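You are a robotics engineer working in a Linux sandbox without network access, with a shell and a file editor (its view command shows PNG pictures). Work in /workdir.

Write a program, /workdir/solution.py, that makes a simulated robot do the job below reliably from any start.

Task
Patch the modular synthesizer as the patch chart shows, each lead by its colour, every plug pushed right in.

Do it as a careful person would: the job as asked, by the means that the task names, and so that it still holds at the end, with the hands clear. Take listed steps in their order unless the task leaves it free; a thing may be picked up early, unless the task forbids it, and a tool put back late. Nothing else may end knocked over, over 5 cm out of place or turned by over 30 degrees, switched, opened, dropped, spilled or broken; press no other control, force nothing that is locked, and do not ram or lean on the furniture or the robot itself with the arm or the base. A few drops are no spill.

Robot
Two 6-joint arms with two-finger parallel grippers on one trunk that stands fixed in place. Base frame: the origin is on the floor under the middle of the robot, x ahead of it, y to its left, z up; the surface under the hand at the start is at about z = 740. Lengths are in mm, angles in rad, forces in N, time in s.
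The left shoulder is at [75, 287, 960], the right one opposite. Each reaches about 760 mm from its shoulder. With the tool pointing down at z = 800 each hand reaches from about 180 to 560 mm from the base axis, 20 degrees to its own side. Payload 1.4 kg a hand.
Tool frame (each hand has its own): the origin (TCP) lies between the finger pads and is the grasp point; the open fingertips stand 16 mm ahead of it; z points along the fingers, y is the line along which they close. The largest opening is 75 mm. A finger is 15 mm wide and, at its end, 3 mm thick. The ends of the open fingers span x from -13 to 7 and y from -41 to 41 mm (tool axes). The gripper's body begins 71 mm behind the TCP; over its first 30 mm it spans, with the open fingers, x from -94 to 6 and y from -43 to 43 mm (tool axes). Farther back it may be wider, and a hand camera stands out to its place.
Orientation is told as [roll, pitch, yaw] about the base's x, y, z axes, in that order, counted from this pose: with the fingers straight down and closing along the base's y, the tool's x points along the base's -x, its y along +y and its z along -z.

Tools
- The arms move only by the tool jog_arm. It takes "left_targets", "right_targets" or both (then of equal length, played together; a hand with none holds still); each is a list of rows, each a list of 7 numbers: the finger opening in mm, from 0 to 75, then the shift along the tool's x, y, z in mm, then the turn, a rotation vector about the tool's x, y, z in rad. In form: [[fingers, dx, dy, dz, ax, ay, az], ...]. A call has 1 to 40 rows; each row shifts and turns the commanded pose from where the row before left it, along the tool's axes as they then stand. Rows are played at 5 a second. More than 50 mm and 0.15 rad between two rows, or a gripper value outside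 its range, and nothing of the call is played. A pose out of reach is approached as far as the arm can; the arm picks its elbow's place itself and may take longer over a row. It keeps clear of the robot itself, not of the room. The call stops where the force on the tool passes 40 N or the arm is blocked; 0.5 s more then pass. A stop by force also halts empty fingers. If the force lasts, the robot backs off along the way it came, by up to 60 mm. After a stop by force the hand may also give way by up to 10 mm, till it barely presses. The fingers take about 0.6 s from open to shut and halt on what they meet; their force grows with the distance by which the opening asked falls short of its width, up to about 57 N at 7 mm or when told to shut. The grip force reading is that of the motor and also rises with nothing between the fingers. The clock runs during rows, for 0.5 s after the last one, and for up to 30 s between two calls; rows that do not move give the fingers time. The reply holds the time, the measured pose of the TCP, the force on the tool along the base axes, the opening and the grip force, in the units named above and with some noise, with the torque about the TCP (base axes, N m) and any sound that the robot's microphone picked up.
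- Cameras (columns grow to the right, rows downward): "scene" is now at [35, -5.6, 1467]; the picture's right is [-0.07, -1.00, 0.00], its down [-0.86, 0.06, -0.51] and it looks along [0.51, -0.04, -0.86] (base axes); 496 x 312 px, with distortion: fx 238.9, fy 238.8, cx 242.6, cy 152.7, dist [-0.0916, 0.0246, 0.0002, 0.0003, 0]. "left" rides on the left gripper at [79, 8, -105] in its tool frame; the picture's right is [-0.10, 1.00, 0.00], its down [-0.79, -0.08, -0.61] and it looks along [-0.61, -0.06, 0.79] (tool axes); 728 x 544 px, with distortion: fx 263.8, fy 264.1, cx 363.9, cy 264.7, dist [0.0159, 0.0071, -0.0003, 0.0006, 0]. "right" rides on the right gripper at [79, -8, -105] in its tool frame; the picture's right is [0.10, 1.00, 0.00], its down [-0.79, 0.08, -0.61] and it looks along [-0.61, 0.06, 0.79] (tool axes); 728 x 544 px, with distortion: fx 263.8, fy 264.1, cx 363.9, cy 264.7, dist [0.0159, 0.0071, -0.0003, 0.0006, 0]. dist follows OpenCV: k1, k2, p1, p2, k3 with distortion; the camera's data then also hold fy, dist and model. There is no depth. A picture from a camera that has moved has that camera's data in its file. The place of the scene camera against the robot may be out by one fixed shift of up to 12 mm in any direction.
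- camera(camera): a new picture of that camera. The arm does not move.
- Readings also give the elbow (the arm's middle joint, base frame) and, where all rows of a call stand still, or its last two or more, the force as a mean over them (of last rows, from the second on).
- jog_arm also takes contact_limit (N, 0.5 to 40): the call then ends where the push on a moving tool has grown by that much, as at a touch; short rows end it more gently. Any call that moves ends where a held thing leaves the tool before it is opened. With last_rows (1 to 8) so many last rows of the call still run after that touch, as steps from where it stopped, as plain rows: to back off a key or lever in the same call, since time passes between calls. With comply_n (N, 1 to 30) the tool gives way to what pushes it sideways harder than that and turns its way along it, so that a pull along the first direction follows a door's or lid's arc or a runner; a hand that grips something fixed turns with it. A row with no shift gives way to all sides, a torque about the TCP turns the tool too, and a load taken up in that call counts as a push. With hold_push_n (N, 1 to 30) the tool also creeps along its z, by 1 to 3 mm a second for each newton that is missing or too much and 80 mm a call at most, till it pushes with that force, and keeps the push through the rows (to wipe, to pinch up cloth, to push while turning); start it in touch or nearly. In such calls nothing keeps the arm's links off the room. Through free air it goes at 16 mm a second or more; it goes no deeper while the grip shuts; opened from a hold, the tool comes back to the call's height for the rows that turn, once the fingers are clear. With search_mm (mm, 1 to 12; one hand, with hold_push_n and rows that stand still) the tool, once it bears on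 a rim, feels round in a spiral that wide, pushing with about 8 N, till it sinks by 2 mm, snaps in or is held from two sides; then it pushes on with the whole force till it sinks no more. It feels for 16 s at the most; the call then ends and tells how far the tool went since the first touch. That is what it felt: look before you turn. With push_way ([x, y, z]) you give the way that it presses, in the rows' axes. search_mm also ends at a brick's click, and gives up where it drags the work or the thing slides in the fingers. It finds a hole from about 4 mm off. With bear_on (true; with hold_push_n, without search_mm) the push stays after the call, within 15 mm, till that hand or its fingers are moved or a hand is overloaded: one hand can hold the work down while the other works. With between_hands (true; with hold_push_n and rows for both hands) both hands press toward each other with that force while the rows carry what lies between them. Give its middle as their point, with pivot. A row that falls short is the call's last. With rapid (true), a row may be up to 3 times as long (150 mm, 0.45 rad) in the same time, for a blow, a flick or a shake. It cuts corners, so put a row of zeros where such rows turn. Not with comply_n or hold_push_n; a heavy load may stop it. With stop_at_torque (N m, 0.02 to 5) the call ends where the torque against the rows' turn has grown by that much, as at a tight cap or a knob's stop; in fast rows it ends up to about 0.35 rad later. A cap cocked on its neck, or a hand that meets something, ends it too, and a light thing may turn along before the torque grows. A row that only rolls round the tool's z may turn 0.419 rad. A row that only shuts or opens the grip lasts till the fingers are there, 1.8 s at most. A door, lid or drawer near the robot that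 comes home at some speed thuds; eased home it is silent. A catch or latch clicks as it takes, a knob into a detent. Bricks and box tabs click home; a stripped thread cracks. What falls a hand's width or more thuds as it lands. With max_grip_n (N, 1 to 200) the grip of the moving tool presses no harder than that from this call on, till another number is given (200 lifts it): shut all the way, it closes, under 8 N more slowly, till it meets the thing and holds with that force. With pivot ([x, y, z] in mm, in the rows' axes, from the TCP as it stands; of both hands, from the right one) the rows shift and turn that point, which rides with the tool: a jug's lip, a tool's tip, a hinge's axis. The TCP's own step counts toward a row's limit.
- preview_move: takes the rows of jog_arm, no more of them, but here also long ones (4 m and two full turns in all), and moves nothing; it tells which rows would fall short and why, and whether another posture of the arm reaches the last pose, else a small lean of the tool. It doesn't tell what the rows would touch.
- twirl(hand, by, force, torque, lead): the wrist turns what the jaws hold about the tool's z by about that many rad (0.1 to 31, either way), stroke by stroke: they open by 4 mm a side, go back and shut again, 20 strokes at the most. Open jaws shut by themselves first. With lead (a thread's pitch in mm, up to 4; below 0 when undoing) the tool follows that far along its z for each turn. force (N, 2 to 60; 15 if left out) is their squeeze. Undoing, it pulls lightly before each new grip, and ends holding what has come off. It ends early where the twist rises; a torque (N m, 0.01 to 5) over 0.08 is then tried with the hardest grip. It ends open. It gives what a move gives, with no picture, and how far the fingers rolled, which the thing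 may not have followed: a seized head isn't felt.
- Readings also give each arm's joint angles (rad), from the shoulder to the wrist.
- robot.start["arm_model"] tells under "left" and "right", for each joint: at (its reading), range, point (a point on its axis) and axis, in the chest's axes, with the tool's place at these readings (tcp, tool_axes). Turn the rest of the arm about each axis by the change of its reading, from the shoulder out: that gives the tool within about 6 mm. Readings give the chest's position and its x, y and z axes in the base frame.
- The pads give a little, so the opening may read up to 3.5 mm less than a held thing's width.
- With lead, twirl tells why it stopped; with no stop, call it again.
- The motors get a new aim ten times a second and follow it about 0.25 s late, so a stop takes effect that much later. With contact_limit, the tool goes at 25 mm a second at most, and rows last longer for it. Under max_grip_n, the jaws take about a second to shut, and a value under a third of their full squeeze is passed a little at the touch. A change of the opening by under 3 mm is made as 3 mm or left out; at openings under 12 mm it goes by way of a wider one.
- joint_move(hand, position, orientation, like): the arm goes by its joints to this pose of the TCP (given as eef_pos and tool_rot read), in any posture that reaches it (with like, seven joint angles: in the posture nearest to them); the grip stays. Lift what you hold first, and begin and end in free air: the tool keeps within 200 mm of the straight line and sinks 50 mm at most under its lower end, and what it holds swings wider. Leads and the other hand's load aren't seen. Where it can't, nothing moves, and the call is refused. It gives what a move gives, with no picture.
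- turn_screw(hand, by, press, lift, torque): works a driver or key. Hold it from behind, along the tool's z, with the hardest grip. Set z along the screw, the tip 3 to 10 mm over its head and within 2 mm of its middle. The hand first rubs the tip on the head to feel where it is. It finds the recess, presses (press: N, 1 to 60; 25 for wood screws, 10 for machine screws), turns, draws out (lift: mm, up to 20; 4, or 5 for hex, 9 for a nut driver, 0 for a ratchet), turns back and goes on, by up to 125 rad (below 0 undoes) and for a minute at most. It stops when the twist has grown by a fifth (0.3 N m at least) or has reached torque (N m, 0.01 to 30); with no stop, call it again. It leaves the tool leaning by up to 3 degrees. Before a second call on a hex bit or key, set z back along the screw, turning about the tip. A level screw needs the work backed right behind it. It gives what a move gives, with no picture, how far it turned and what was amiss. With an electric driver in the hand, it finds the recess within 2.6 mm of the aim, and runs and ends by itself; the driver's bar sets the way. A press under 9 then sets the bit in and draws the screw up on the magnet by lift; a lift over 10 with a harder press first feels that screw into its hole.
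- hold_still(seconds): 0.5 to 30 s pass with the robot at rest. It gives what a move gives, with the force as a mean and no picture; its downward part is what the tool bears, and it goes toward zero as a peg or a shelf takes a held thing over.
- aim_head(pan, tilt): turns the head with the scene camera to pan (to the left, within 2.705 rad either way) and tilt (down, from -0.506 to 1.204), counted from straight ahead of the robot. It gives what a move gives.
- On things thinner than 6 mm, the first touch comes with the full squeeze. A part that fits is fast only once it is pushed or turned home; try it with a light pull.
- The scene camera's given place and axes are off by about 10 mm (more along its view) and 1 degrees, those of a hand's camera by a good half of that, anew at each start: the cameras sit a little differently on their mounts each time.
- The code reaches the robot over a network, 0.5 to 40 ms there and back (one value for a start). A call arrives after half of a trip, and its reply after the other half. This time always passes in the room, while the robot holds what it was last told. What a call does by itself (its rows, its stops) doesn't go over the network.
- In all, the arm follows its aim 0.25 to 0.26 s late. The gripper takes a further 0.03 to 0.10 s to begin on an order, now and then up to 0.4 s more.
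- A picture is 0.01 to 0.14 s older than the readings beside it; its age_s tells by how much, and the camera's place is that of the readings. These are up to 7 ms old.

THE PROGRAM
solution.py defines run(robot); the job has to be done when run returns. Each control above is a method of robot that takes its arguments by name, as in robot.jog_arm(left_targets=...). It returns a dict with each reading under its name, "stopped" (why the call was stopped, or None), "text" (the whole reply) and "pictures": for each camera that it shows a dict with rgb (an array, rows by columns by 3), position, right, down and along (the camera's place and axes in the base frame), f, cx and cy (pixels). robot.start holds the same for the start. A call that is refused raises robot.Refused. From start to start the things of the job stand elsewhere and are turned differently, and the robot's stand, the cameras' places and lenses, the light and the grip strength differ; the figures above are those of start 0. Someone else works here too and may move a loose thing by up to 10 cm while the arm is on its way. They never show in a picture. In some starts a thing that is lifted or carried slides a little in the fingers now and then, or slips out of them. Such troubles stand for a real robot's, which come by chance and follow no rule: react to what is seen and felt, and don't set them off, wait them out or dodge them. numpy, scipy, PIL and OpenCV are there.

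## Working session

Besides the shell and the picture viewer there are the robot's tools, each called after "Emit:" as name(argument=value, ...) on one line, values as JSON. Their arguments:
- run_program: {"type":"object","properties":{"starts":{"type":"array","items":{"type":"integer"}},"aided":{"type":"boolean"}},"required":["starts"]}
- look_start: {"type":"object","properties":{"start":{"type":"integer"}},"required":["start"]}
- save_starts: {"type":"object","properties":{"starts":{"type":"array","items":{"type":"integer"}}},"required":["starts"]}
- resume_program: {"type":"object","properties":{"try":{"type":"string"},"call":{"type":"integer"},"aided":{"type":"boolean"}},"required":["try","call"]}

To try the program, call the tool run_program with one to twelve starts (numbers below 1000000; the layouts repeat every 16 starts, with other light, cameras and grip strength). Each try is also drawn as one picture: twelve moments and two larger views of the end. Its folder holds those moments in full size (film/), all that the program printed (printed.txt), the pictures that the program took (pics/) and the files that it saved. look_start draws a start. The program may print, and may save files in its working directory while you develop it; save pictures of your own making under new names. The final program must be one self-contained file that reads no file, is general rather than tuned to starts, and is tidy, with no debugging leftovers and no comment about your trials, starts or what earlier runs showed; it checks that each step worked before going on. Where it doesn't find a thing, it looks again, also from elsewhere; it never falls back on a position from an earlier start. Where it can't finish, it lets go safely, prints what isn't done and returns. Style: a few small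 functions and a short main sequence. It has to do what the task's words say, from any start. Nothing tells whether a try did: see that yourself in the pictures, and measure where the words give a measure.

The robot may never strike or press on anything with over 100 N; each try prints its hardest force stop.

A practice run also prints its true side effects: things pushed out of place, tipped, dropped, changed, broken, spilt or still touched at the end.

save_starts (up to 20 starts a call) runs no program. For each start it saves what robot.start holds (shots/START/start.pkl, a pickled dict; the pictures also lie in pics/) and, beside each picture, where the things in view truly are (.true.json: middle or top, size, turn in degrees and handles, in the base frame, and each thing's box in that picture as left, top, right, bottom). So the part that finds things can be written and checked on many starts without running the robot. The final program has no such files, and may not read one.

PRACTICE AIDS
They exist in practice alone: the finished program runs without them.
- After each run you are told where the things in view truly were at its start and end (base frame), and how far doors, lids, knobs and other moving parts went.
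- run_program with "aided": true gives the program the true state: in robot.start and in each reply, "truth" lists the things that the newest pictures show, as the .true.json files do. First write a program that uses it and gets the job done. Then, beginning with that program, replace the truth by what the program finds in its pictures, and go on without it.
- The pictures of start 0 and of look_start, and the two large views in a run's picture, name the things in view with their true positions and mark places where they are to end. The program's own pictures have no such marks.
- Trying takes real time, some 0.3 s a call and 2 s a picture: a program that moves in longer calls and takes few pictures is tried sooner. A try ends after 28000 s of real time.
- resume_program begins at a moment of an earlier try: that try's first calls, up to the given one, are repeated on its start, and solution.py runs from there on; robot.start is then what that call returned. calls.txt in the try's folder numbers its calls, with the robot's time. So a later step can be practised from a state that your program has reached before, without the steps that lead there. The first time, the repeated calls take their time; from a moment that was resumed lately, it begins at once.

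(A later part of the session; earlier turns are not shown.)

Emit:
run_program(starts=[0,2,4,5,9,11], aided=true)

```text
start 0: the program ran to its end; ended at 637 s after 221 calls; force stops 0; side effects: none; picture: runs/033_start0/film.png
truly, at the start (base frame, mm): red patch lead middle [386.0, -170.0, 743.0]; red plug middle [430.0, -256.0, 745.0], turned -166.0 degrees; red plug middle [389.0, -267.0, 745.0], turned -166.0 degrees; yellow patch lead middle [354.0, 64.0, 745.0]; yellow plug middle [288.0, 134.0, 746.0], turned 31.0 degrees; yellow plug middle [325.0, 157.0, 745.0], turned 30.0 degrees; blue patch lead middle [688.0, 13.0, 743.0]; blue plug middle [700.0, -84.0, 745.0], turned 175.0 degrees; blue plug middle [658.0, -80.0, 745.0], turned 175.0 degrees; green patch lead middle [353.0, 40.0, 744.0]; green plug middle [379.0, 137.0, 746.0], turned -26.0 degrees; green plug middle [409.0, 115.0, 746.0], turned -23.0 degrees; pink patch lead middle [312.0, 35.0, 745.0]; pink plug middle [326.0, -61.0, 746.0], turned 179.0 degrees; pink plug middle [293.0, -59.0, 745.0], turned -178.0 degrees; modular synthesizer middle [536.0, -40.0, 770.0], turned -91.0 degrees
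truly, at the end (base frame, mm): red patch lead middle [513.0, 84.0, 820.0]; red plug middle [524.0, 41.0, 801.0], turned 74.0 degrees; red plug middle [499.0, 145.0, 801.0], turned 136.0 degrees; yellow patch lead middle [354.0, 64.0, 745.0]; yellow plug middle [288.0, 134.0, 746.0], turned 31.0 degrees; yellow plug middle [325.0, 157.0, 745.0], turned 30.0 degrees; blue patch lead middle [523.0, -32.0, 843.0]; blue plug middle [484.0, 26.0, 801.0], turned -170.0 degrees; blue plug middle [506.0, -118.0, 801.0], turned 73.0 degrees; green patch lead middle [353.0, 40.0, 744.0]; green plug middle [379.0, 137.0, 746.0], turned -26.0 degrees; green plug middle [409.0, 115.0, 746.0], turned -23.0 degrees; pink patch lead middle [312.0, 35.0, 745.0]; pink plug middle [326.0, -61.0, 746.0], turned 179.0 degrees; pink plug middle [293.0, -59.0, 745.0], turned -178.0 degrees; speed knob middle [308.0, 515.0, 748.0], turned -40.0 degrees
real s 476 cpu 43

start 2: the program ran to its end; ended at 857 s after 275 calls; force stops 0; side effects: none; picture: runs/033_start2/film.png
truly, at the start (base frame, mm): red patch lead middle [440.0, -222.0, 742.0]; red plug middle [503.0, -296.0, 745.0], turned -152.0 degrees; red plug middle [465.0, -315.0, 745.0], turned -152.0 degrees; yellow patch lead middle [321.0, 42.0, 743.0]; yellow plug middle [289.0, 134.0, 745.0], turned 7.0 degrees; yellow plug middle [330.0, 139.0, 745.0], turned 7.0 degrees; blue patch lead middle [694.0, -53.0, 743.0]; blue plug middle [679.0, -151.0, 745.0], turned 152.0 degrees; blue plug middle [642.0, -132.0, 745.0], turned 152.0 degrees; green patch lead middle [384.0, 87.0, 743.0]; green plug middle [362.0, 183.0, 745.0], turned 0.0 degrees; green plug middle [404.0, 183.0, 745.0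], turned 0.0 degrees; pink patch lead middle [303.0, -111.0, 743.0]; pink plug middle [345.0, -199.0, 745.0], turned -167.0 degrees; pink plug middle [304.0, -209.0, 745.0], turned -167.0 degrees; speed knob middle [308.0, 465.0, 748.0], turned -40.0 degrees
truly, at the end (base frame, mm): red patch lead middle [523.0, 70.0, 825.0]; red plug middle [513.0, 40.0, 801.0], turned 57.0 degrees; red plug middle [474.0, 140.0, 801.0], turned -102.0 degrees; yellow patch lead middle [321.0, 42.0, 743.0]; yellow plug middle [289.0, 134.0, 745.0], turned 7.0 degrees; yellow plug middle [330.0, 139.0, 745.0], turned 7.0 degrees; blue patch lead middle [536.0, -38.0, 865.0]; blue plug middle [515.0, -120.0, 801.0], turned 104.0 degrees; blue plug middle [475.0, 19.0, 801.0], turned 68.0 degrees; green patch lead middle [384.0, 87.0, 743.0]; green plug middle [362.0, 183.0, 745.0], turned 0.0 degrees; green plug middle [404.0, 183.0, 745.0], turned 0.0 degrees; pink patch lead middle [303.0, -111.0, 743.0]; pink plug middle [345.0, -199.0, 745.0], turned -167.0 degrees; pink plug middle [304.0, -209.0, 745.0], turned -167.0 degrees; speed knob middle [308.0, 465.0, 748.0], turned -40.0 degrees
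real s 636 cpu 59

start 4: the program ran to its end; ended at 1420 s after 490 calls; force stops 1, the hardest at 216 N; side effects: none; picture: runs/033_start4/film.png
truly, at the start (base frame, mm): red patch lead middle [412.0, 19.0, 743.0]; red plug middle [405.0, -77.0, 745.0], turned 163.0 degrees; red plug middle [365.0, -65.0, 745.0], turned 164.0 degrees; yellow patch lead middle [339.0, 203.0, 743.0]; yellow plug middle [352.0, 299.0, 745.0], turned -20.0 degrees; yellow plug middle [391.0, 284.0, 745.0], turned -20.0 degrees; blue patch lead middle [698.0, -86.0, 743.0]; blue plug middle [683.0, -184.0, 745.0], turned 155.0 degrees; green patch lead middle [376.0, 103.0, 743.0]; green plug middle [381.0, 200.0, 745.0], turned -15.0 degrees; green plug middle [421.0, 189.0, 745.0], turned -15.0 degrees; pink patch lead middle [505.0, -181.0, 743.0]; pink plug middle [469.0, -271.0, 745.0], turned 146.0 degrees; pink plug middle [434.0, -248.0, 745.0], turned 146.0 degrees; roller cap middle [310.0, 346.0, 746.0], turned -90.0 degrees; modular synthesizer middle [539.0, 2.0, 770.0], turned -90.0 degrees
truly, at the end (base frame, mm): red patch lead middle [260.0, 303.0, 771.0]; red plug middle [255.0, 300.0, 703.0], turned 128.0 degrees; red plug middle [306.0, 334.0, 803.0], turned 73.0 degrees; yellow patch lead middle [263.0, 231.0, 743.0]; yellow plug middle [256.0, 324.0, 746.0], turned -6.0 degrees; yellow plug middle [269.0, 326.0, 746.0], turned 5.0 degrees; blue patch lead middle [351.0, 140.0, 836.0]; blue plug middle [409.0, 92.0, 801.0], turned 71.0 degrees; blue plug middle [337.0, 218.0, 801.0], turned -129.0 degrees; green patch lead middle [330.0, 122.0, 743.0]; green plug middle [294.0, 208.0, 745.0], turned 12.0 degrees; green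 plug middle [304.0, 215.0, 745.0], turned 21.0 degrees; pink patch lead middle [416.0, -49.0, 743.0]; pink plug middle [414.0, -174.0, 746.0], turned 166.0 degrees; pink plug middle [293.0, -20.0, 746.0], turned 89.0 degrees; speed knob middle [308.0, 515.0, 748.0], turned -40.0 degrees
real s 1169 cpu 73

start 5: the program ran to its end; ended at 589 s after 201 calls; force stops 0; side effects: none; picture: runs/033_start5/film.png
truly, at the start (base frame, mm): red patch lead middle [466.0, -186.0, 742.0]; red plug middle [481.0, -282.0, 745.0], turned 176.0 degrees; red plug middle [439.0, -279.0, 745.0], turned 176.0 degrees; yellow patch lead middle [387.0, 193.0, 743.0]; yellow plug middle [361.0, 286.0, 745.0], turned 3.0 degrees; yellow plug middle [403.0, 289.0, 745.0], turned 3.0 degrees; blue patch lead middle [662.0, -101.0, 743.0]; blue plug middle [681.0, -197.0, 745.0], turned 179.0 degrees; blue plug middle [639.0, -196.0, 745.0], turned 179.0 degrees; green patch lead middle [383.0, -4.0, 744.0]; green plug middle [387.0, 94.0, 745.0], turned -15.0 degrees; green plug middle [428.0, 82.0, 745.0], turned -15.0 degrees; pink patch lead middle [350.0, -50.0, 743.0]; pink plug middle [321.0, -142.0, 745.0], turned 152.0 degrees; pink plug middle [285.0, -122.0, 745.0], turned 151.0 degrees; modular synthesizer middle [525.0, -19.0, 770.0], turned -90.0 degrees
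truly, at the end (base frame, mm): red patch lead middle [508.0, 113.0, 822.0]; red plug middle [525.0, 60.0, 801.0], turned 52.0 degrees; red plug middle [485.0, 160.0, 801.0], turned 110.0 degrees; yellow patch lead middle [387.0, 193.0, 743.0]; yellow plug middle [361.0, 286.0, 745.0], turned 3.0 degrees; yellow plug middle [403.0, 289.0, 745.0], turned 3.0 degrees; blue patch lead middle [538.0, -26.0, 878.0]; blue plug middle [527.0, -100.0, 801.0], turned 89.0 degrees; blue plug middle [487.0, 40.0, 801.0], turned 56.0 degrees; green patch lead middle [383.0, -4.0, 744.0]; green plug middle [387.0, 94.0, 745.0], turned -15.0 degrees; green plug middle [428.0, 82.0, 745.0], turned -15.0 degrees; pink patch lead middle [350.0, -50.0, 743.0]; pink plug middle [321.0, -142.0, 746.0], turned 152.0 degrees; pink plug middle [285.0, -122.0, 746.0], turned 151.0 degrees; speed knob middle [308.0, 515.0, 748.0], turned -40.0 degrees
real s 436 cpu 38

start 9: the program ran to its end; ended at 756 s after 257 calls; force stops 0; side effects: none; picture: runs/033_start9/film.png
truly, at the start (base frame, mm): red patch lead middle [389.0, -62.0, 744.0]; red plug middle [431.0, -151.0, 745.0], turned -164.0 degrees; red plug middle [399.0, -156.0, 746.0], turned -163.0 degrees; yellow patch lead middle [350.0, 179.0, 743.0]; yellow plug middle [288.0, 253.0, 745.0], turned 27.0 degrees; yellow plug middle [326.0, 273.0, 745.0], turned 27.0 degrees; blue patch lead middle [695.0, 89.0, 743.0]; blue plug middle [692.0, -8.0, 745.0], turned 166.0 degrees; green patch lead middle [424.0, 190.0, 743.0]; green plug middle [400.0, 284.0, 745.0], turned 2.0 degrees; green plug middle [442.0, 286.0, 745.0], turned 2.0 degrees; pink patch lead middle [388.0, -143.0, 743.0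]; pink plug middle [407.0, -239.0, 745.0], turned 179.0 degrees; pink plug middle [365.0, -238.0, 745.0], turned -180.0 degrees; roller cap middle [310.0, 500.0, 746.0], turned -90.0 degrees; roller cap middle [310.0, 448.0, 746.0], turned -90.0 degrees
truly, at the end (base frame, mm): red patch lead middle [523.0, 188.0, 817.0]; red plug middle [534.0, 137.0, 801.0], turned 51.0 degrees; red plug middle [511.0, 241.0, 801.0], turned 24.0 degrees; yellow patch lead middle [350.0, 179.0, 743.0]; yellow plug middle [288.0, 253.0, 745.0], turned 27.0 degrees; yellow plug middle [326.0, 273.0, 745.0], turned 27.0 degrees; blue patch lead middle [490.0, 43.0, 827.0]; blue plug middle [493.0, 122.0, 801.0], turned 53.0 degrees; blue plug middle [510.0, -22.0, 801.0], turned 39.0 degrees; green patch lead middle [424.0, 190.0, 743.0]; green plug middle [400.0, 284.0, 745.0], turned 2.0 degrees; green plug middle [442.0, 286.0, 745.0], turned 2.0 degrees; pink patch lead middle [387.0, -145.0, 743.0]; pink plug middle [414.0, -241.0, 746.0], turned -174.0 degrees; pink plug middle [365.0, -238.0, 746.0], turned -179.0 degrees; roller cap middle [310.0, 500.0, 746.0], turned -90.0 degrees
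real s 634 cpu 53

start 11: the program ran to its end; ended at 689 s after 224 calls; force stops 0; side effects: none; picture: runs/033_start11/film.png
truly, at the start (base frame, mm): red patch lead middle [376.0, -249.0, 744.0]; red plug middle [454.0, -313.0, 745.0], turned -138.0 degrees; red plug middle [418.0, -331.0, 745.0], turned -140.0 degrees; yellow patch lead middle [312.0, 139.0, 743.0]; yellow plug middle [325.0, 235.0, 745.0], turned -20.0 degrees; yellow plug middle [364.0, 221.0, 745.0], turned -20.0 degrees; blue patch lead middle [636.0, -151.0, 743.0]; blue plug middle [676.0, -240.0, 745.0], turned -168.0 degrees; blue plug middle [635.0, -249.0, 745.0], turned -168.0 degrees; green patch lead middle [412.0, -14.0, 743.0]; green plug middle [364.0, 70.0, 745.0], turned 17.0 degrees; green plug middle [404.0, 83.0, 745.0], turned 17.0 degrees; pink patch lead middle [343.0, -195.0, 744.0]; pink plug middle [321.0, -289.0, 745.0], turned 158.0 degrees; pink plug middle [290.0, -275.0, 745.0], turned 159.0 degrees; roller cap middle [310.0, 296.0, 746.0], turned -90.0 degrees
truly, at the end (base frame, mm): red patch lead middle [526.0, 87.0, 842.0]; red plug middle [524.0, 37.0, 801.0], turned 37.0 degrees; red plug middle [493.0, 139.0, 801.0], turned 4.0 degrees; yellow patch lead middle [312.0, 139.0, 743.0]; yellow plug middle [325.0, 235.0, 745.0], turned -20.0 degrees; yellow plug middle [364.0, 221.0, 745.0], turned -20.0 degrees; blue patch lead middle [502.0, -50.0, 832.0]; blue plug middle [485.0, 19.0, 801.0], turned 155.0 degrees; blue plug middle [514.0, -123.0, 801.0], turned 71.0 degrees; green patch lead middle [412.0, -14.0, 743.0]; green plug middle [364.0, 70.0, 745.0], turned 17.0 degrees; green plug middle [404.0,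 83.0, 745.0], turned 17.0 degrees; pink patch lead middle [403.0, -235.0, 774.0]; pink plug middle [329.0, -289.0, 748.0], turned 105.0 degrees; pink plug middle [312.0, -253.0, 747.0], turned 111.0 degrees; speed knob middle [308.0, 465.0, 748.0], turned -40.0 degrees
real s 551 cpu 45
```

```bash
cd /workdir && wc src/*.py dev/*.py && python dev/s.py 033 4
```

```text
   134    737   5414 src/a_geom.py
    50    407   2704 src/b_world.py
   149   1059   8021 src/c_view.py
   139   1030   7663 src/d_plug.py
   218   1561  12400 src/e_arm.py
   139    863   7211 src/f_bench.py
   475   3021  23318 src/g_moves.py
    88    785   5281 dev/arm.py
    13     40    691 dev/base.py
    78    597   5309 dev/dbg.py
    10     62    720 dev/h.py
    47    113   2067 dev/kin.py
    13     37    683 dev/layouts.py
     5     13    247 dev/lib.py
    26     70   1887 dev/logs.py
    46    124   2968 dev/m1.py
     9     43    605 dev/m10.py
    11     60    621 dev/m11.py
    11     38    734 dev/m12.py
    31     92   1812 dev/m13.py
    21     57   1125 dev/m14.py
     5     10    240 dev/m15.py
    13     55    767 dev/m16.py
    12     32    752 dev/m17.py
    28    171   1942 dev/m18.py
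    24     98   1571 dev/m19.py
    16     47    990 dev/m2.py
    13     34    928 dev/m20.py
    14     42   1127 dev/m21.py
    14     42    980 dev/m22.py
    23    105   1670 dev/m23.py
    11     38    652 dev/m24.py
    15     54   1067 dev/m25.py
     5     24    395 dev/m26.py
    19     53   1125 dev/m27.py
    10     31    930 dev/m28.py
    11     34    602 dev/m29.py
    28     96   1883 dev/m3.py
    10     51    627 dev/m30.py
    17     86   1218 dev/m31.py
    17     61   1078 dev/m32.py
    14     38    762 dev/m33.py
    25     80   1619 dev/m34.py
    18     59   1210 dev/m35.py
    15     44   1007 dev/m4.py
     9     30    462 dev/m5.py
    25    100   1449 dev/m6.py
    10     24    503 dev/m7.py
    16     76   1270 dev/m8.py
    11     24    516 dev/m9.py
    17     58   1082 dev/mont.py
   121    953   6226 dev/panel.py
    13     55   1033 dev/plot.py
    42    360   2325 dev/plug.py
    33    222   2530 dev/s.py
    19     65   1113 dev/t1.py
    10     37    524 dev/t2.py
    14     58    815 dev/t3.py
    14     67    991 dev/t4.py
    11     38    644 dev/t_head.py
     7     29    398 dev/v.py
     6     24    338 dev/w.py
    18    138   1065 dev/x1.py
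    22     72    810 dev/x2.py
    32    257   1660 dev/x3.py
  2540  14881 142377 total
033_start4 
 29 blue: R(130,6,-12) c59 g9.4 <43H> h58/62 h55/83 o6 L c82 g9.8 <58I> swap1.0 h66/58 h55/62 o6 R c88 g9.6 <78I> m:1.0 m swap1.0 h87/86 o6 L c87 g21.6 h87/76 o8 L c78 g0.0 h81/77 o8 L c82 STOP:force@126 g23.3 h88/59 h59/63 o9 L c85 g6.1 h84/80 o13 L c80 g0.0 h- h73/81 o15 L c88 g9.2 <176I> m:1.1 m51/85 t5 t5 STOP:left@208 t3 p-15.2 p-15.4 h67/88 o17>16 h81/84 o9 L c78 g9.5 <235I> m:1.0 m50/85 t3 !snap p-12.8 st-0.5/.9 <253II> t2 !snap p-13.6 st-0.4/.8 
 269 red: R(90,0,0) c70 g9.6 <283H> h86/86 o1 L c89 g9.6 <295I> swap1.0 h71/83 o4 R c90 g9.8 <315I> m:1.1 m t5 t5 t5 t5 swap1.0 h51/45 h73/61 o6 R c91 g9.6 <388I> m m:1.0 t5 !snap p-11.8 st0.4/.8 <409II> t5 t5 t4 p-5.6 p-5.4 t5 
 459 red: g0.0 
 474 red: g0.0 
 488 end 1411s 3
```

```bash
cd /workdir && cat src/a_geom.py src/b_world.py src/c_view.py src/d_plug.py
```

```text
"""Patch the modular synthesizer as its patch chart shows.

Everything is reckoned in the panel's frame: origin in the middle of the panel's top, x toward the knobs,
y to the left, z up. Lengths are in mm.
"""
import functools
import itertools

import cv2
import numpy as np
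from scipy.sparse.csgraph import dijkstra
from scipy.spatial.distance import cdist
from scipy.spatial.transform import Rotation

DOWN = np.diag([-1.0, 1.0, -1.0])
UP = np.array([0.0, 0.0, 1.0])
TRUNK = [((-500, -400, 0), (130, 400, 905)), ((-500, -60, 0), (60, 60, 2000))]    # boxes in the base frame


# ---------------------------------------------------------------- geometry

def unit(v):
    return v / (np.linalg.norm(v, axis=-1, keepdims=True) + 1e-12)


def rot(vector):
    return Rotation.from_rotvec(vector).as_matrix()


def rotvec(R):
    return Rotation.from_matrix(R).as_rotvec()


def euler(axes, *angles):
    return Rotation.from_euler(axes, np.stack(np.broadcast_arrays(*angles), -1)).as_matrix()


def pose(R, place, point=(0, 0, 0)):
    """The pose, or poses, with axes R that bring the own `point` to `place`."""
    p = place - (R @ np.asarray(point, float)[..., None])[..., 0]
    T = np.zeros(p.shape[:-1] + (4, 4))
    T[..., :3, :3], T[..., :3, 3], T[..., 3, 3] = R, p, 1
    return T


def shifted(T, by):
    return pose(T[..., :3, :3], T[..., :3, 3] + by)


def nudged(T, d):
    return pose(rot(d[:3]) @ T[:3, :3], T[:3, 3] + d[3:])


def between(A, B):
    """The turn and the shift that lead from pose A to pose B."""
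    return np.r_[rotvec(B[:3, :3] @ A[:3, :3].T), B[:3, 3] - A[:3, 3]]


def apply(T, points):
    moved = np.atleast_2d(points) @ np.swapaxes(T[..., :3, :3], -1, -2) + T[..., None, :3, 3]
    return moved[..., 0, :] if np.ndim(points) == 1 else moved


def inv(T):
    return np.linalg.inv(T)


def leaning(heading, lean):
    """Tool axes with the fingers leaning from straight down toward `heading`, the camera behind them."""
    return euler('ZY', np.radians(heading), -np.radians(lean)) @ DOWN


def grid(*axes):
    return np.stack(np.meshgrid(*axes, indexing='ij'), -1).reshape(-1, len(axes)).astype(float)


class Linkage:
    """Closed-form kinematics of one arm, in the base frame."""
    UPPER, FORE, BEND, WRIST, TCP = 264.0, 252.25, 0.2402, 74.1, np.array([44.0, 0.0, 166.3])
    LOW = np.array([-2.0, -0.4, 0.52, -1.44, 0.15, -1.98])
    HIGH = np.array([2.0, 1.95, 2.75, 1.44, 2.99, 1.98])
    LEVERS = np.array([500, 500, 400, 350, 350, 300])    # about how far the hand goes for each joint's radian
    HAND = np.array([(0, 0, -5), (-30, 0, -35), (-50, 0, -70), (-44, 0, -120), (30, 0, -122), (80, 0, -115)])
    RADII = np.array([45, 45, 45, 45, 45, 45, 25, 48, 58, 45, 18, 26])    # of balls round the forearm, the wrist and the hand

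    def __init__(self, side):
        self.foot = np.array([60.1, 300.0 * side, 960.0])

    def reach_out(self, q):
        """The elbow, the forearm's end and the wrist's centre."""
        fore = q[..., 1] + q[..., 2] - self.BEND
        angles = np.stack([q[..., 1], fore, fore + self.BEND + q[..., 3]], -1)
        lengths = np.array([self.UPPER, self.FORE, self.WRIST])
        out, up = 20 + np.cumsum(lengths * np.sin(angles), -1), np.cumsum(lengths * np.cos(angles), -1)
        return self.foot + np.stack([out * np.cos(q[..., :1]), out * np.sin(q[..., :1]), up], -1)

    def fk(self, q):
        R = euler('ZYX', q[..., 0], q[..., 1:4].sum(-1) - np.pi, np.pi / 2 - q[..., 4]) @ leaning(-np.degrees(q[..., 5]), 0)
        return pose(R, self.reach_out(q)[..., 2, :], -self.TCP)

    def balls(self, q):
        points = self.reach_out(q)
        forearm = np.linspace(points[..., 0, :], points[..., 1, :], 5, axis=-2)
        return np.concatenate([forearm, points[..., 2:, :], apply(self.fk(q), self.HAND)], -2)

    def room(self, q, others):
        """How far the arm is from being stopped short of the trunk or of the other arm's balls."""
        balls = self.balls(q)
        gaps = (np.linalg.norm(balls[..., None, :] - others, axis=-1) - self.RADII).min(-1) - 28
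        return (np.minimum(gaps, distance(balls, TRUNK)) - self.RADII).min(-1)

    def ik(self, T):
        w = apply(T, -self.TCP) - self.foot
        q1 = np.arctan2(w[..., 1], w[..., 0])
        pitch, side, roll = Rotation.from_matrix(euler('ZY', -q1, 0) @ T[..., :3, :3] @ DOWN).as_euler('YXZ').T
        out = np.hypot(w[..., 0], w[..., 1]) - 20 + self.WRIST * np.sin(pitch)
        up = w[..., 2] + self.WRIST * np.cos(pitch)
        cos = (out ** 2 + up ** 2 - self.UPPER ** 2 - self.FORE ** 2) / (2 * self.UPPER * self.FORE)
        bend = np.arccos(np.clip(cos, -1, 1)) - np.maximum(cos - 1, 0)
        q2 = np.arctan2(out, up) - np.arctan2(self.FORE * np.sin(bend), self.UPPER + self.FORE * np.cos(bend))
        q3 = bend + self.BEND
        return np.stack([q1, q2, q3, pitch + np.pi - q2 - q3, np.pi / 2 - side, -roll], -1)

    def slack(self, q):
        """How far the joints are from their nearest limit; below 0 the pose is out of reach."""
        return np.minimum(q - self.LOW, self.HIGH - q).min(-1)

    def slopes(self, q, point):
        """How the tool's `point` moves with each joint."""
        return (apply(self.fk(q + 1e-5 * np.eye(6)), point) - apply(self.fk(q), point)).T / 1e-5


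def tool_reading(reply, hand):
    return pose(euler('xyz', *reply[hand + '_tool_rot']) @ DOWN, np.array(reply[hand + '_eef_pos']))


# ---------------------------------------------------------------- the synthesizer, the plugs and the gripper

PANEL_HEIGHT, TABLE = 790.0, -50.0
JACKS = np.array([(x, 160 - 80 * module + y, 0.6) for module in range(5)
                  for x, y in ((-39.25, 20), (-39.25, -20), (-1.25, 0))])
CHART = {'blue': (4, 11), 'red': (0, 5), 'yellow': (1, 8), 'pink': (7, 14), 'green': (10, 12)}
RADIUS, SLEEVE, PIN = 5.5, 13.0, 27.0    # a plug's radius; from its sleeve's middle to the sleeve's end and the pin's tip
HOLD = np.array([-1.0, 0.0, 11.0])       # where a plug is gripped, in the tool's frame
BEHIND = 2.5                             # how far that is behind the sleeve's middle

# Obstacles are boxes, from their lowest to their highest corner: table, case, knobs, chart, tape recorder.
FIXTURES = [((-2000, -2000, -500), (2000, 2000, TABLE)), ((-66, -215, -99), (66, 215, 1)),
            ((24, -190, -99), (44, 190, 11)), ((260, -350, -99), (400, 350, 300)), ((-150, 480, -99), (400, 900, 80))]

# Sections through a finger: z, x of its back, thickness at the front and at the back.
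FINGER = [(16, -8, 3, 3), (-10, -30, 8, 9), (-38, -60, 19, 27), (-50, -95, 23, 33), (-70, -95, 23, 33)]
HOUSING = [((-94, 6), (-44, 44), (-94, -70)), ((-79, -9), (-35, 35), (-200, -94)),
           ((-9, 73), (-12, 12), (-128, -116)), ((73, 97), (-22, 22), (-128, -102))]


def gripper_blocks(gap):
    """The gripper as blocks of eight corners in the tool's frame; the camera and its stalk come last."""
    sections = np.array([[(6, 0, z), (6, front, z), (x, 0, z), (x, back, z)] for z, x, front, back in FINGER], float)
    finger = np.concatenate([sections[:-1], sections[1:]], 1) + [0, gap / 2, 0]
    return np.concatenate([finger, finger * [1, -1, 1], [grid(*box) for box in HOUSING]])


@functools.lru_cache()
def gripper_points(gap):
    u = grid(*[np.linspace(0, 1, 4)] * 3)[:, None]
    weights = np.where(grid(*[(0, 1)] * 3), u, 1 - u).prod(-1)
    return (weights @ gripper_blocks(gap)).reshape(-1, 3)


def distance(points, boxes):
    """How far the points are outside the nearest box."""
    x, y, z = np.moveaxis(points, -1, 0).astype(np.float32, order='C')
    nearest = np.inf
    for (x0, y0, z0), (x1, y1, z1) in np.float32(boxes):
        across = np.maximum(np.maximum(x0 - x, x - x1), np.maximum(y0 - y, y - y1))
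        nearest = np.minimum(nearest, np.maximum(across, np.maximum(z0 - z, z - z1)))
    return nearest


def clearance(T, gap, boxes):
    """The room that the gripper has at the poses T. Its fingertips may touch what is under them."""
    points = gripper_points(gap)
    return distance(apply(T, points) + np.outer(np.clip(points[:, 2] + 6, 0, 12), UP), boxes).min(-1)


# ---------------------------------------------------------------- pictures and the panel in them

def camera_pose(picture):
    u, _, vt = np.linalg.svd(np.array([picture['right'], picture['down'], picture['along']]).T)
    return pose(u @ vt, np.array(picture['position']))


class View:
    """A picture, the pose T of its camera and a mask of what the robot itself doesn't hide."""

    def __init__(self, picture, T):
        self.T, self.K = T, np.array([[picture['f'], 0, picture['cx']], [0, picture['fy'], picture['cy']], [0, 0, 1]])
        source = cv2.initUndistortRectifyMap(self.K, np.array(picture['dist']), None, self.K, picture['rgb'].shape[1::-1], cv2.CV_32F)
        smooth = cv2.GaussianBlur(picture['rgb'].astype(np.float32), (0, 0), 0.6)
        self.image = cv2.remap(smooth, *source, cv2.INTER_LINEAR, borderMode=cv2.BORDER_REPLICATE)
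        self.log = np.log(self.image + 8)
        self.tint = self.log[..., ::2] - self.log[..., 1:2]
        self.free = cv2.remap(np.ones_like(source[0]), *source, cv2.INTER_NEAREST)

    def project(self, points, T=None):
        P = (self.K @ inv(self.T if T is None else T)[:3]).astype(points.dtype)
        u, v, w = P[:, :3] @ points.reshape(-1, 3).T + P[:, 3:]
        return np.stack([u, v] / np.maximum(w, 1), -1).reshape(points.shape[:-1] + (2,))

    def slopes(self, points, T):
        """Where the points are seen, and how that changes as the camera turns and shifts."""
        at = self.project(points, T)
        return at, np.stack([self.project(points, nudged(T, d)) - at for d in 1e-4 * np.eye(6)], -1) / 1e-4

    def cover(self, blocks):
        """A mask that is 0 where these convex sets of points show."""
        mask = np.ones_like(self.free)
        for block in blocks:
            block = block[apply(inv(self.T), block)[:, 2] > 5]
            if len(block):
                cv2.fillConvexPoly(mask, cv2.convexHull(self.project(block).clip(-9000, 9000).round().astype(np.int32)), 0)
        return mask

    def layers(self, image):
        """The image for points above the panel, and for those below it, which the synthesizer's case may hide."""
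        return np.dstack([image, image * self.cover([grid(np.linspace(-66, 66, 12), np.linspace(-215, 215, 40), [0])])])

    def read(self, layers, points):
        values = sample(layers, self.project(points))
        return np.where(points[..., 2] < -2, values[..., 1], values[..., 0])


def sample(image, pixels):
    values = cv2.remap(image, pixels.reshape(len(pixels), -1, 2).astype(np.float32), None, cv2.INTER_LINEAR)
    return values.reshape(pixels.shape[:-1] + image.shape[2:])


def find_panel(view):
    """The panel's pose in the base frame by its pattern of light and dark modules, and how well that fits."""
    cell, cheek, modules = 4.0, (70, 45, 30), [(170, 155, 140), (150, 150, 155), (60, 75, 105), (55, 55, 60)]
    pattern = np.full((40, 108, 3), cheek, np.float32)
    pattern[36:] = 150, 115, 70
    for i, shade in enumerate((0, 2, 1, 3, 0)):
        pattern[4:36, 4 + 20 * i:24 + 20 * i] = modules[shade]
    ground = grid(np.arange(100, 850, cell), np.arange(-800, 800, cell), [0]).reshape(-1, 400, 3)
    best = (-1, None)
    for yaw in np.radians(np.arange(-75, 76, 2.5)):
        frame = pose(rot(yaw * UP), PANEL_HEIGHT * UP)
        above = sample(view.log, view.project(apply(frame, ground)))
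        _, fit, _, (col, row) = cv2.minMaxLoc(cv2.matchTemplate(above, np.log(pattern + 8), cv2.TM_CCOEFF_NORMED))
        if fit > best[0]:
            best = fit, pose(frame[:3, :3], apply(frame, ground[row, col] + cell * np.array([19.5, 53.5, 0])))
    return best


def panel_edges():
    """Points on the panel's edges, the way to their brighter side and the colour channel that shows it."""
    rows = [(x, y, 0, 0, side, 0, 0) for y, side in ((120, 1), (40, -1), (-40, 1), (-120, -1)) for x in range(-61, 62, 5)]
    for y in grid((160, 0, -160), range(-35, 36, 5)).sum(1):
        rows += [(-64.25, y, -0.7, 1, 0, 0, 2), (65.1, y, 0.7, -1, 0, 0, 2)]
    rows = np.array(rows)
    return rows[:, :3], rows[:, 3:6], rows[:, 6].astype(int)


EDGE_AT, EDGE_SIDE, EDGE_CHANNEL = panel_edges()


def edge_profiles(view, T, reach):
    """The rise in brightness across each edge point, by half pixels; how the points move; which are in view."""
    at, slopes = view.slopes(EDGE_AT, T)
    along = unit(view.project(EDGE_AT + np.cross(EDGE_SIDE, 0.5 * UP), T) - at)
    across = along[:, ::-1] * [-1, 1]
    across *= np.sign(((view.project(EDGE_AT + 0.5 * EDGE_SIDE, T) - at) * across).sum(1, keepdims=True))
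    line = at[:, None] + np.arange(-reach - 2, reach + 2.1, 0.5)[:, None] * across[:, None]
    profile = sum(sample(view.log, line + k * along[:, None]) for k in (-1.5, 0, 1.5)) / 3
    light = np.exp(profile[np.arange(len(at)), :, EDGE_CHANNEL])
    rise = 2 * (light[:, 6:-2] - light[:, 2:-6]) / (light[:, 8:] + light[:, :-8])
    seen = (sample(view.free, line) > 0.9) & (apply(inv(T), EDGE_AT)[:, 2:] > 30)
    seen = seen[:, 8:] & seen[:, :-8]
    return rise * seen, np.einsum('ij,ijk->ik', across, slopes), seen[:, 2 * reach]


def hole_centres(view, T):
    """The jacks whose holes show, and the holes' pixels."""
    offsets = grid(np.linspace(-4, 4, 33), np.linspace(-4, 4, 33), [0])
    radius = np.linalg.norm(offsets, axis=1)
    pixels = view.project(JACKS[:, None] + offsets, T)
    light = sample(view.image, pixels).max(-1)
    rim, dark = np.percentile(light[:, radius > 3], 25, axis=1), light[:, radius < 2.5].min(1)
    size = np.linalg.svd(pixels[:, [32, -33]] - pixels[:, :1], compute_uv=False)[:, 1]
    shows = (sample(view.free, pixels) > 0.9).all(1) & (dark < 0.7 * rim) & (rim - dark > 8) & (size > 3.5)
    weight = (np.clip((dark + rim)[:, None] / 2 - light, 0, None) * (radius < 3.8))[shows, :, None]
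    return JACKS[shows], (pixels[shows] * weight).sum(1) / weight.sum(1)


def climb(score, cov, rounds, count):
    """The offset from zero with the best score, by ever narrower random draws."""
    draw, mean = np.random.default_rng(0), np.zeros(len(cov))
    for step in range(rounds):
        tries = draw.multivariate_normal(mean, cov, count)
        best = tries[np.argsort(-score(tries, step))[:count // 12]]
        mean, cov = best.mean(0), 1.25 * np.cov(best.T) + 0.1 * cov
    return mean


def fit_camera(view, doubt, share):
    """The camera's pose by the panel's edges and holes, and its covariance; None unless this share of the edges fits."""
    rise, slopes, _ = edge_profiles(view, view.T, 70)
    maps = [cv2.GaussianBlur(np.clip(rise - 0.08, 0, 0.3), (0, 1), blur) for blur in np.geomspace(20, 3, 12)]

    def score(tries, step):
        return maps[step][np.arange(len(rise)), np.clip(np.rint(2 * tries @ slopes.T).astype(int) + 140, 0, 280)].sum(1)

    T = nudged(view.T, climb(score, doubt, 12, 800))
    for reach in (8, 5, 4, 3, 2, 2):
        rise, slopes, seen = edge_profiles(view, T, reach + 1)
        peak = np.argmax(rise[:, 2:-2], 1) + 2
        a, b, c = (rise[np.arange(len(peak)), peak + i] for i in (-1, 0, 1))
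        edge = (b > 0.15) & (b >= a) & (b >= c) & (a > 0) & (c > 0)
        jacks, holes = hole_centres(view, T) if reach <= 3 else (JACKS[:0], np.zeros((0, 2)))
        at, hole_slopes = view.slopes(jacks, T)
        A = np.vstack([slopes[edge], hole_slopes.reshape(-1, 6)])
        off = np.r_[((peak + 0.5 * (a - c) / np.minimum(a - 2 * b + c, -1e-6)) / 2 - reach - 1)[edge], (holes - at).ravel()]
        worth, d = np.r_[np.ones(edge.sum()), np.full(holes.size, 8)], np.zeros(6)
        for _ in range(5):
            weight = worth / (1 + ((off - A @ d) / (0.25 * reach)) ** 2) ** 2
            firmness = A.T @ (A * weight[:, None]) + inv(doubt)
            d = np.linalg.solve(firmness, A.T @ (weight * off) - inv(doubt) @ between(view.T, T))
        T = nudged(T, d)
    fits = (np.abs(off - A @ d) < 0.8)[:edge.sum()].sum()
    view.fit = fits, seen.sum(), len(jacks)
    return (T, inv(firmness)) if fits > share * max(110, seen.sum()) else None


# ---------------------------------------------------------------- plugs in the pictures

# Colours as (log red/green, log blue/green): the leads, and the wood, panel and wall behind them.
TINTS = {'red': (1.15, -0.17), 'yellow': (0.24, -1.4), 'blue': (-0.33, 0.46), 'green': (-0.75, -0.65), 'pink': (0.68, 0.3)}
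BACKDROPS = [(0.22, -0.33), (0.08, -0.08), (0.38, 0.1), (0.55, -0.45)]
BLUE_MODULE, ITS_TINT = grid((-66, 66), (-122, -38), [0]), (-0.2, 0.24)


def colour_map(view, colour):
    """How much each pixel is of the lead's colour, from -1 to 1."""
    red, blue = cv2.split(view.tint)

    def share(back_red, back_blue):
        way = TINTS[colour][0] - back_red, TINTS[colour][1] - back_blue
        return ((red - back_red) * way[0] + (blue - back_blue) * way[1]) / (way[0] ** 2 + way[1] ** 2 + 1e-3)

    core = np.all([share(*other) > 0.45 for other in BACKDROPS + [t for name, t in TINTS.items() if name != colour]], 0)
    core &= (share(*ITS_TINT) > 0.45) | (view.cover([BLUE_MODULE]) > 0)
    away = cv2.distanceTransform((~core).astype(np.uint8), cv2.DIST_L2, 5)
    weight, *around = (cv2.GaussianBlur(np.float32(away > 2.5) * part, (0, 0), 2) for part in (1, red, blue))
    rim = np.clip((share(*(around / (weight + 1e-6))) - 0.45) / 0.3, -1, 1)
    return view.layers(np.where(away > 2.5, -1, np.where(weight < 0.01, 1, rim)).astype(np.float32))


# Points on a plug's outline (along it, across it, toward its rim), the way out there, and the part: side, end, tail.
OUTLINE = np.array([(s, (5.2 + s / 55) * side, 0, 0, side, 0, 0) for s in (-11, -6, -1, 4, 8, 11.5) for side in (-1, 1)]
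                   + [(SLEEVE, t, np.sqrt(27.5 - t * t), 1, 0, 0, 1) for t in (-3.4, -2, -0.7, 0.7, 2, 3.4)]
                   + [(s, (5.4 + s / 7.2) * side, 0, 0, side, 0, 2) for s in (-16, -19, -22, -25) for side in (-1, 1)])


def agreement(view, colours, middles, axes):
    """How well each outline point lies on an edge of the colour, for plugs with these middles and axes."""
    ray = middles - view.T[:3, 3]
    across = unit(np.cross(axes, ray))
    rim = np.cross(across, axes) * -np.sign((axes * ray).sum(-1, keepdims=True))
    pixel = np.linalg.norm(ray[0]) / view.K[0, 0]
    probes = OUTLINE[:, None, :3] + OUTLINE[:, None, 3:6] * np.array([[-pixel], [pixel], [-2.4], [3]])
    values = view.read(colours, np.float32(middles)[:, None] + np.float32(probes.reshape(-1, 3)) @ np.float32(np.stack([axes, across, rim], 1)))
    return values.reshape(len(ray), -1, 4) @ [0.25, -0.25, 0.25, -0.25]


def plug_frame(axis):
    """Axes with z along the plug and x as far upward as can be."""
    y = unit(np.cross(axis, UP + [1e-3, 0, 0]))
    return np.stack([np.cross(y, axis), y, axis], -1)


class Plug:
    """A plug by its sleeve's middle and its axis toward the pin; `scores` tell how well each sight shows it."""

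    def __init__(self, middle, axis, scores=()):
        self.middle, self.axis, self.scores = middle, axis, np.array(scores)

    def moved(self, T):
        return Plug(apply(T, self.middle), T[..., :3, :3] @ self.axis, self.scores)

    def along(self, mm):
        return self.middle + np.multiply.outer(mm, self.axis)

    def lies(self):
        return self.middle[2] < TABLE + 2 * RADIUS and abs(self.axis[2]) < 0.25

    def score(self):
        """Off the table it takes two sights to place a plug."""
        return np.sort(np.r_[0, self.scores])[-1 if self.lies() else -2]

    def refit(self, sights, spread=(3, 3, 3, 0.25, 0.25), lying=1):
        """The plug near this one that fits best in the sights, pairs of a view and its colour map. The spread is in
        depth, across and along the plug as the last sight shows it, then in tilt, the first two ways."""
        across = unit(np.cross(self.axis, self.middle - sights[-1][0].T[:3, 3]))
        frame = np.array([np.cross(across, self.axis), across, self.axis])

        def vary(d):
            return self.middle + d[:, :3] @ frame, unit(self.axis + d[:, 3:] @ frame[:2])

        def score(d, _):
            middles, axes = vary(d)
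            height, tilt = middles[:, 2] - TABLE - RADIUS, np.abs(axes[:, 2])
            unlikely = np.minimum(0.02 * np.abs(height) + 0.4 * tilt, 0.2) + 0.1 * np.maximum(-1.5 - height, 0)
            fit = sum(agreement(*sight, middles, axes).mean(1) for sight in sights)
            return fit - lying * unlikely - 0.005 * ((d / spread) ** 2).sum(1)

        middles, axes = vary(climb(score, np.diag(np.square(spread)), 9, 240)[None])
        agree = np.array([agreement(*sight, middles, axes)[0] for sight in sights])
        parts = np.sort([agree[:, OUTLINE[:, 6] == part].mean(1) for part in range(3)], 0)
        return Plug(middles[0], axes[0], (parts[0] + parts[1]) / 2)


def sights_of(views, colour):
    return [(view, colour_map(view, colour)) for view in views]


def plug_near(spot, sights):
    """The plug that fits best around this spot, whichever way it points."""
    draw = np.random.default_rng(0)
    axes = unit(draw.normal(size=(1500, 3)) * [1, 1, 0.1 if spot[2] < TABLE + 2 * RADIUS else 1])
    middles = spot + axes * draw.uniform(-12, 12, (1500, 1)) + draw.normal(size=(1500, 3)) * [1.2, 1.2, 0.5]
    best = np.argmax(sum(agreement(*sight, middles, axes).mean(1) for sight in sights))
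    fits = [Plug(middles[best], sign * axes[best]).refit(sights) for sign in (1, -1)]
    return max(fits, key=lambda fit: fit.scores.sum())


def stands_out(plug, sights):
    """False if what looks like a plug is only a part of some larger thing of its colour."""
    view, colours = sights[np.argmax(plug.scores)]
    around = plug.middle + grid(range(-44, 45, 2), range(-44, 45, 2), [0])
    return not plug.lies() or (view.read(colours, around[None]) > 0).mean() < 0.27


def in_line(plug, other, sights):
    """True if the sight that shows the plug best shows the other one at the same spot."""
    best = np.argmax(plug.scores)
    eye = sights[best][0].T[:3, 3]
    return other.scores[best] > 0.4 and np.linalg.norm(np.cross(unit(plug.middle - eye), other.along([-8, 0, 8]) - eye), axis=1).min() < 8


def find_plugs(sights, low, high, allowed):
    """The plugs that the sights show between the corners `low` and `high`, where they are `allowed`; the best first."""
    space = np.float32(np.stack(np.meshgrid(*map(np.arange, low, high, (4, 4, 5)), indexing='ij'), -1))
    widths = [np.zeros(space.shape[:3])]
    for view, colours in sights:
        thick = view.layers(cv2.distanceTransform(np.uint8(colours[..., 0] > 0), cv2.DIST_L2, 5))
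        radius = view.read(thick, space) * ((space - view.T[:3, 3]) @ view.T[:3, 2]) / view.K[0, 0]
        widths.append(np.minimum(radius, 3 * RADIUS - 1.5 * radius))
    second, first = np.sort(widths, 0)[-2:]
    width = np.where(space[..., 2] > TABLE + RADIUS, second, np.maximum(0.9 * first, 1.1 * second))
    crowding = cv2.blur(np.float32(width[..., 0] > 3.2), (23, 23))[..., None]
    space, rank, plugs = space[width > 3.2], (width * (1 - crowding) ** 2)[width > 3.2], []
    left = (distance(space, FIXTURES[:2]) > 2) & allowed(space)
    while left.any() and len(plugs) < 10:
        spot = space[np.argmax(rank * left)]
        plugs.append(plug_near(spot, sights))
        left &= np.linalg.norm(space[:, None] - np.vstack([spot, plugs[-1].along([-16, -8, 0, 8])]), axis=-1).min(1) > 11
    plugs.sort(key=lambda plug: np.maximum(plug.scores, 0).sum(), reverse=True)
    plugs = [plug for i, plug in enumerate(plugs) if plug.score() > 0.45 and allowed(plug.middle) and stands_out(plug, sights)
             and not any(in_line(plug, better, sights) for better in plugs[:i])]
    return sorted(plugs, key=Plug.score, reverse=True)
```

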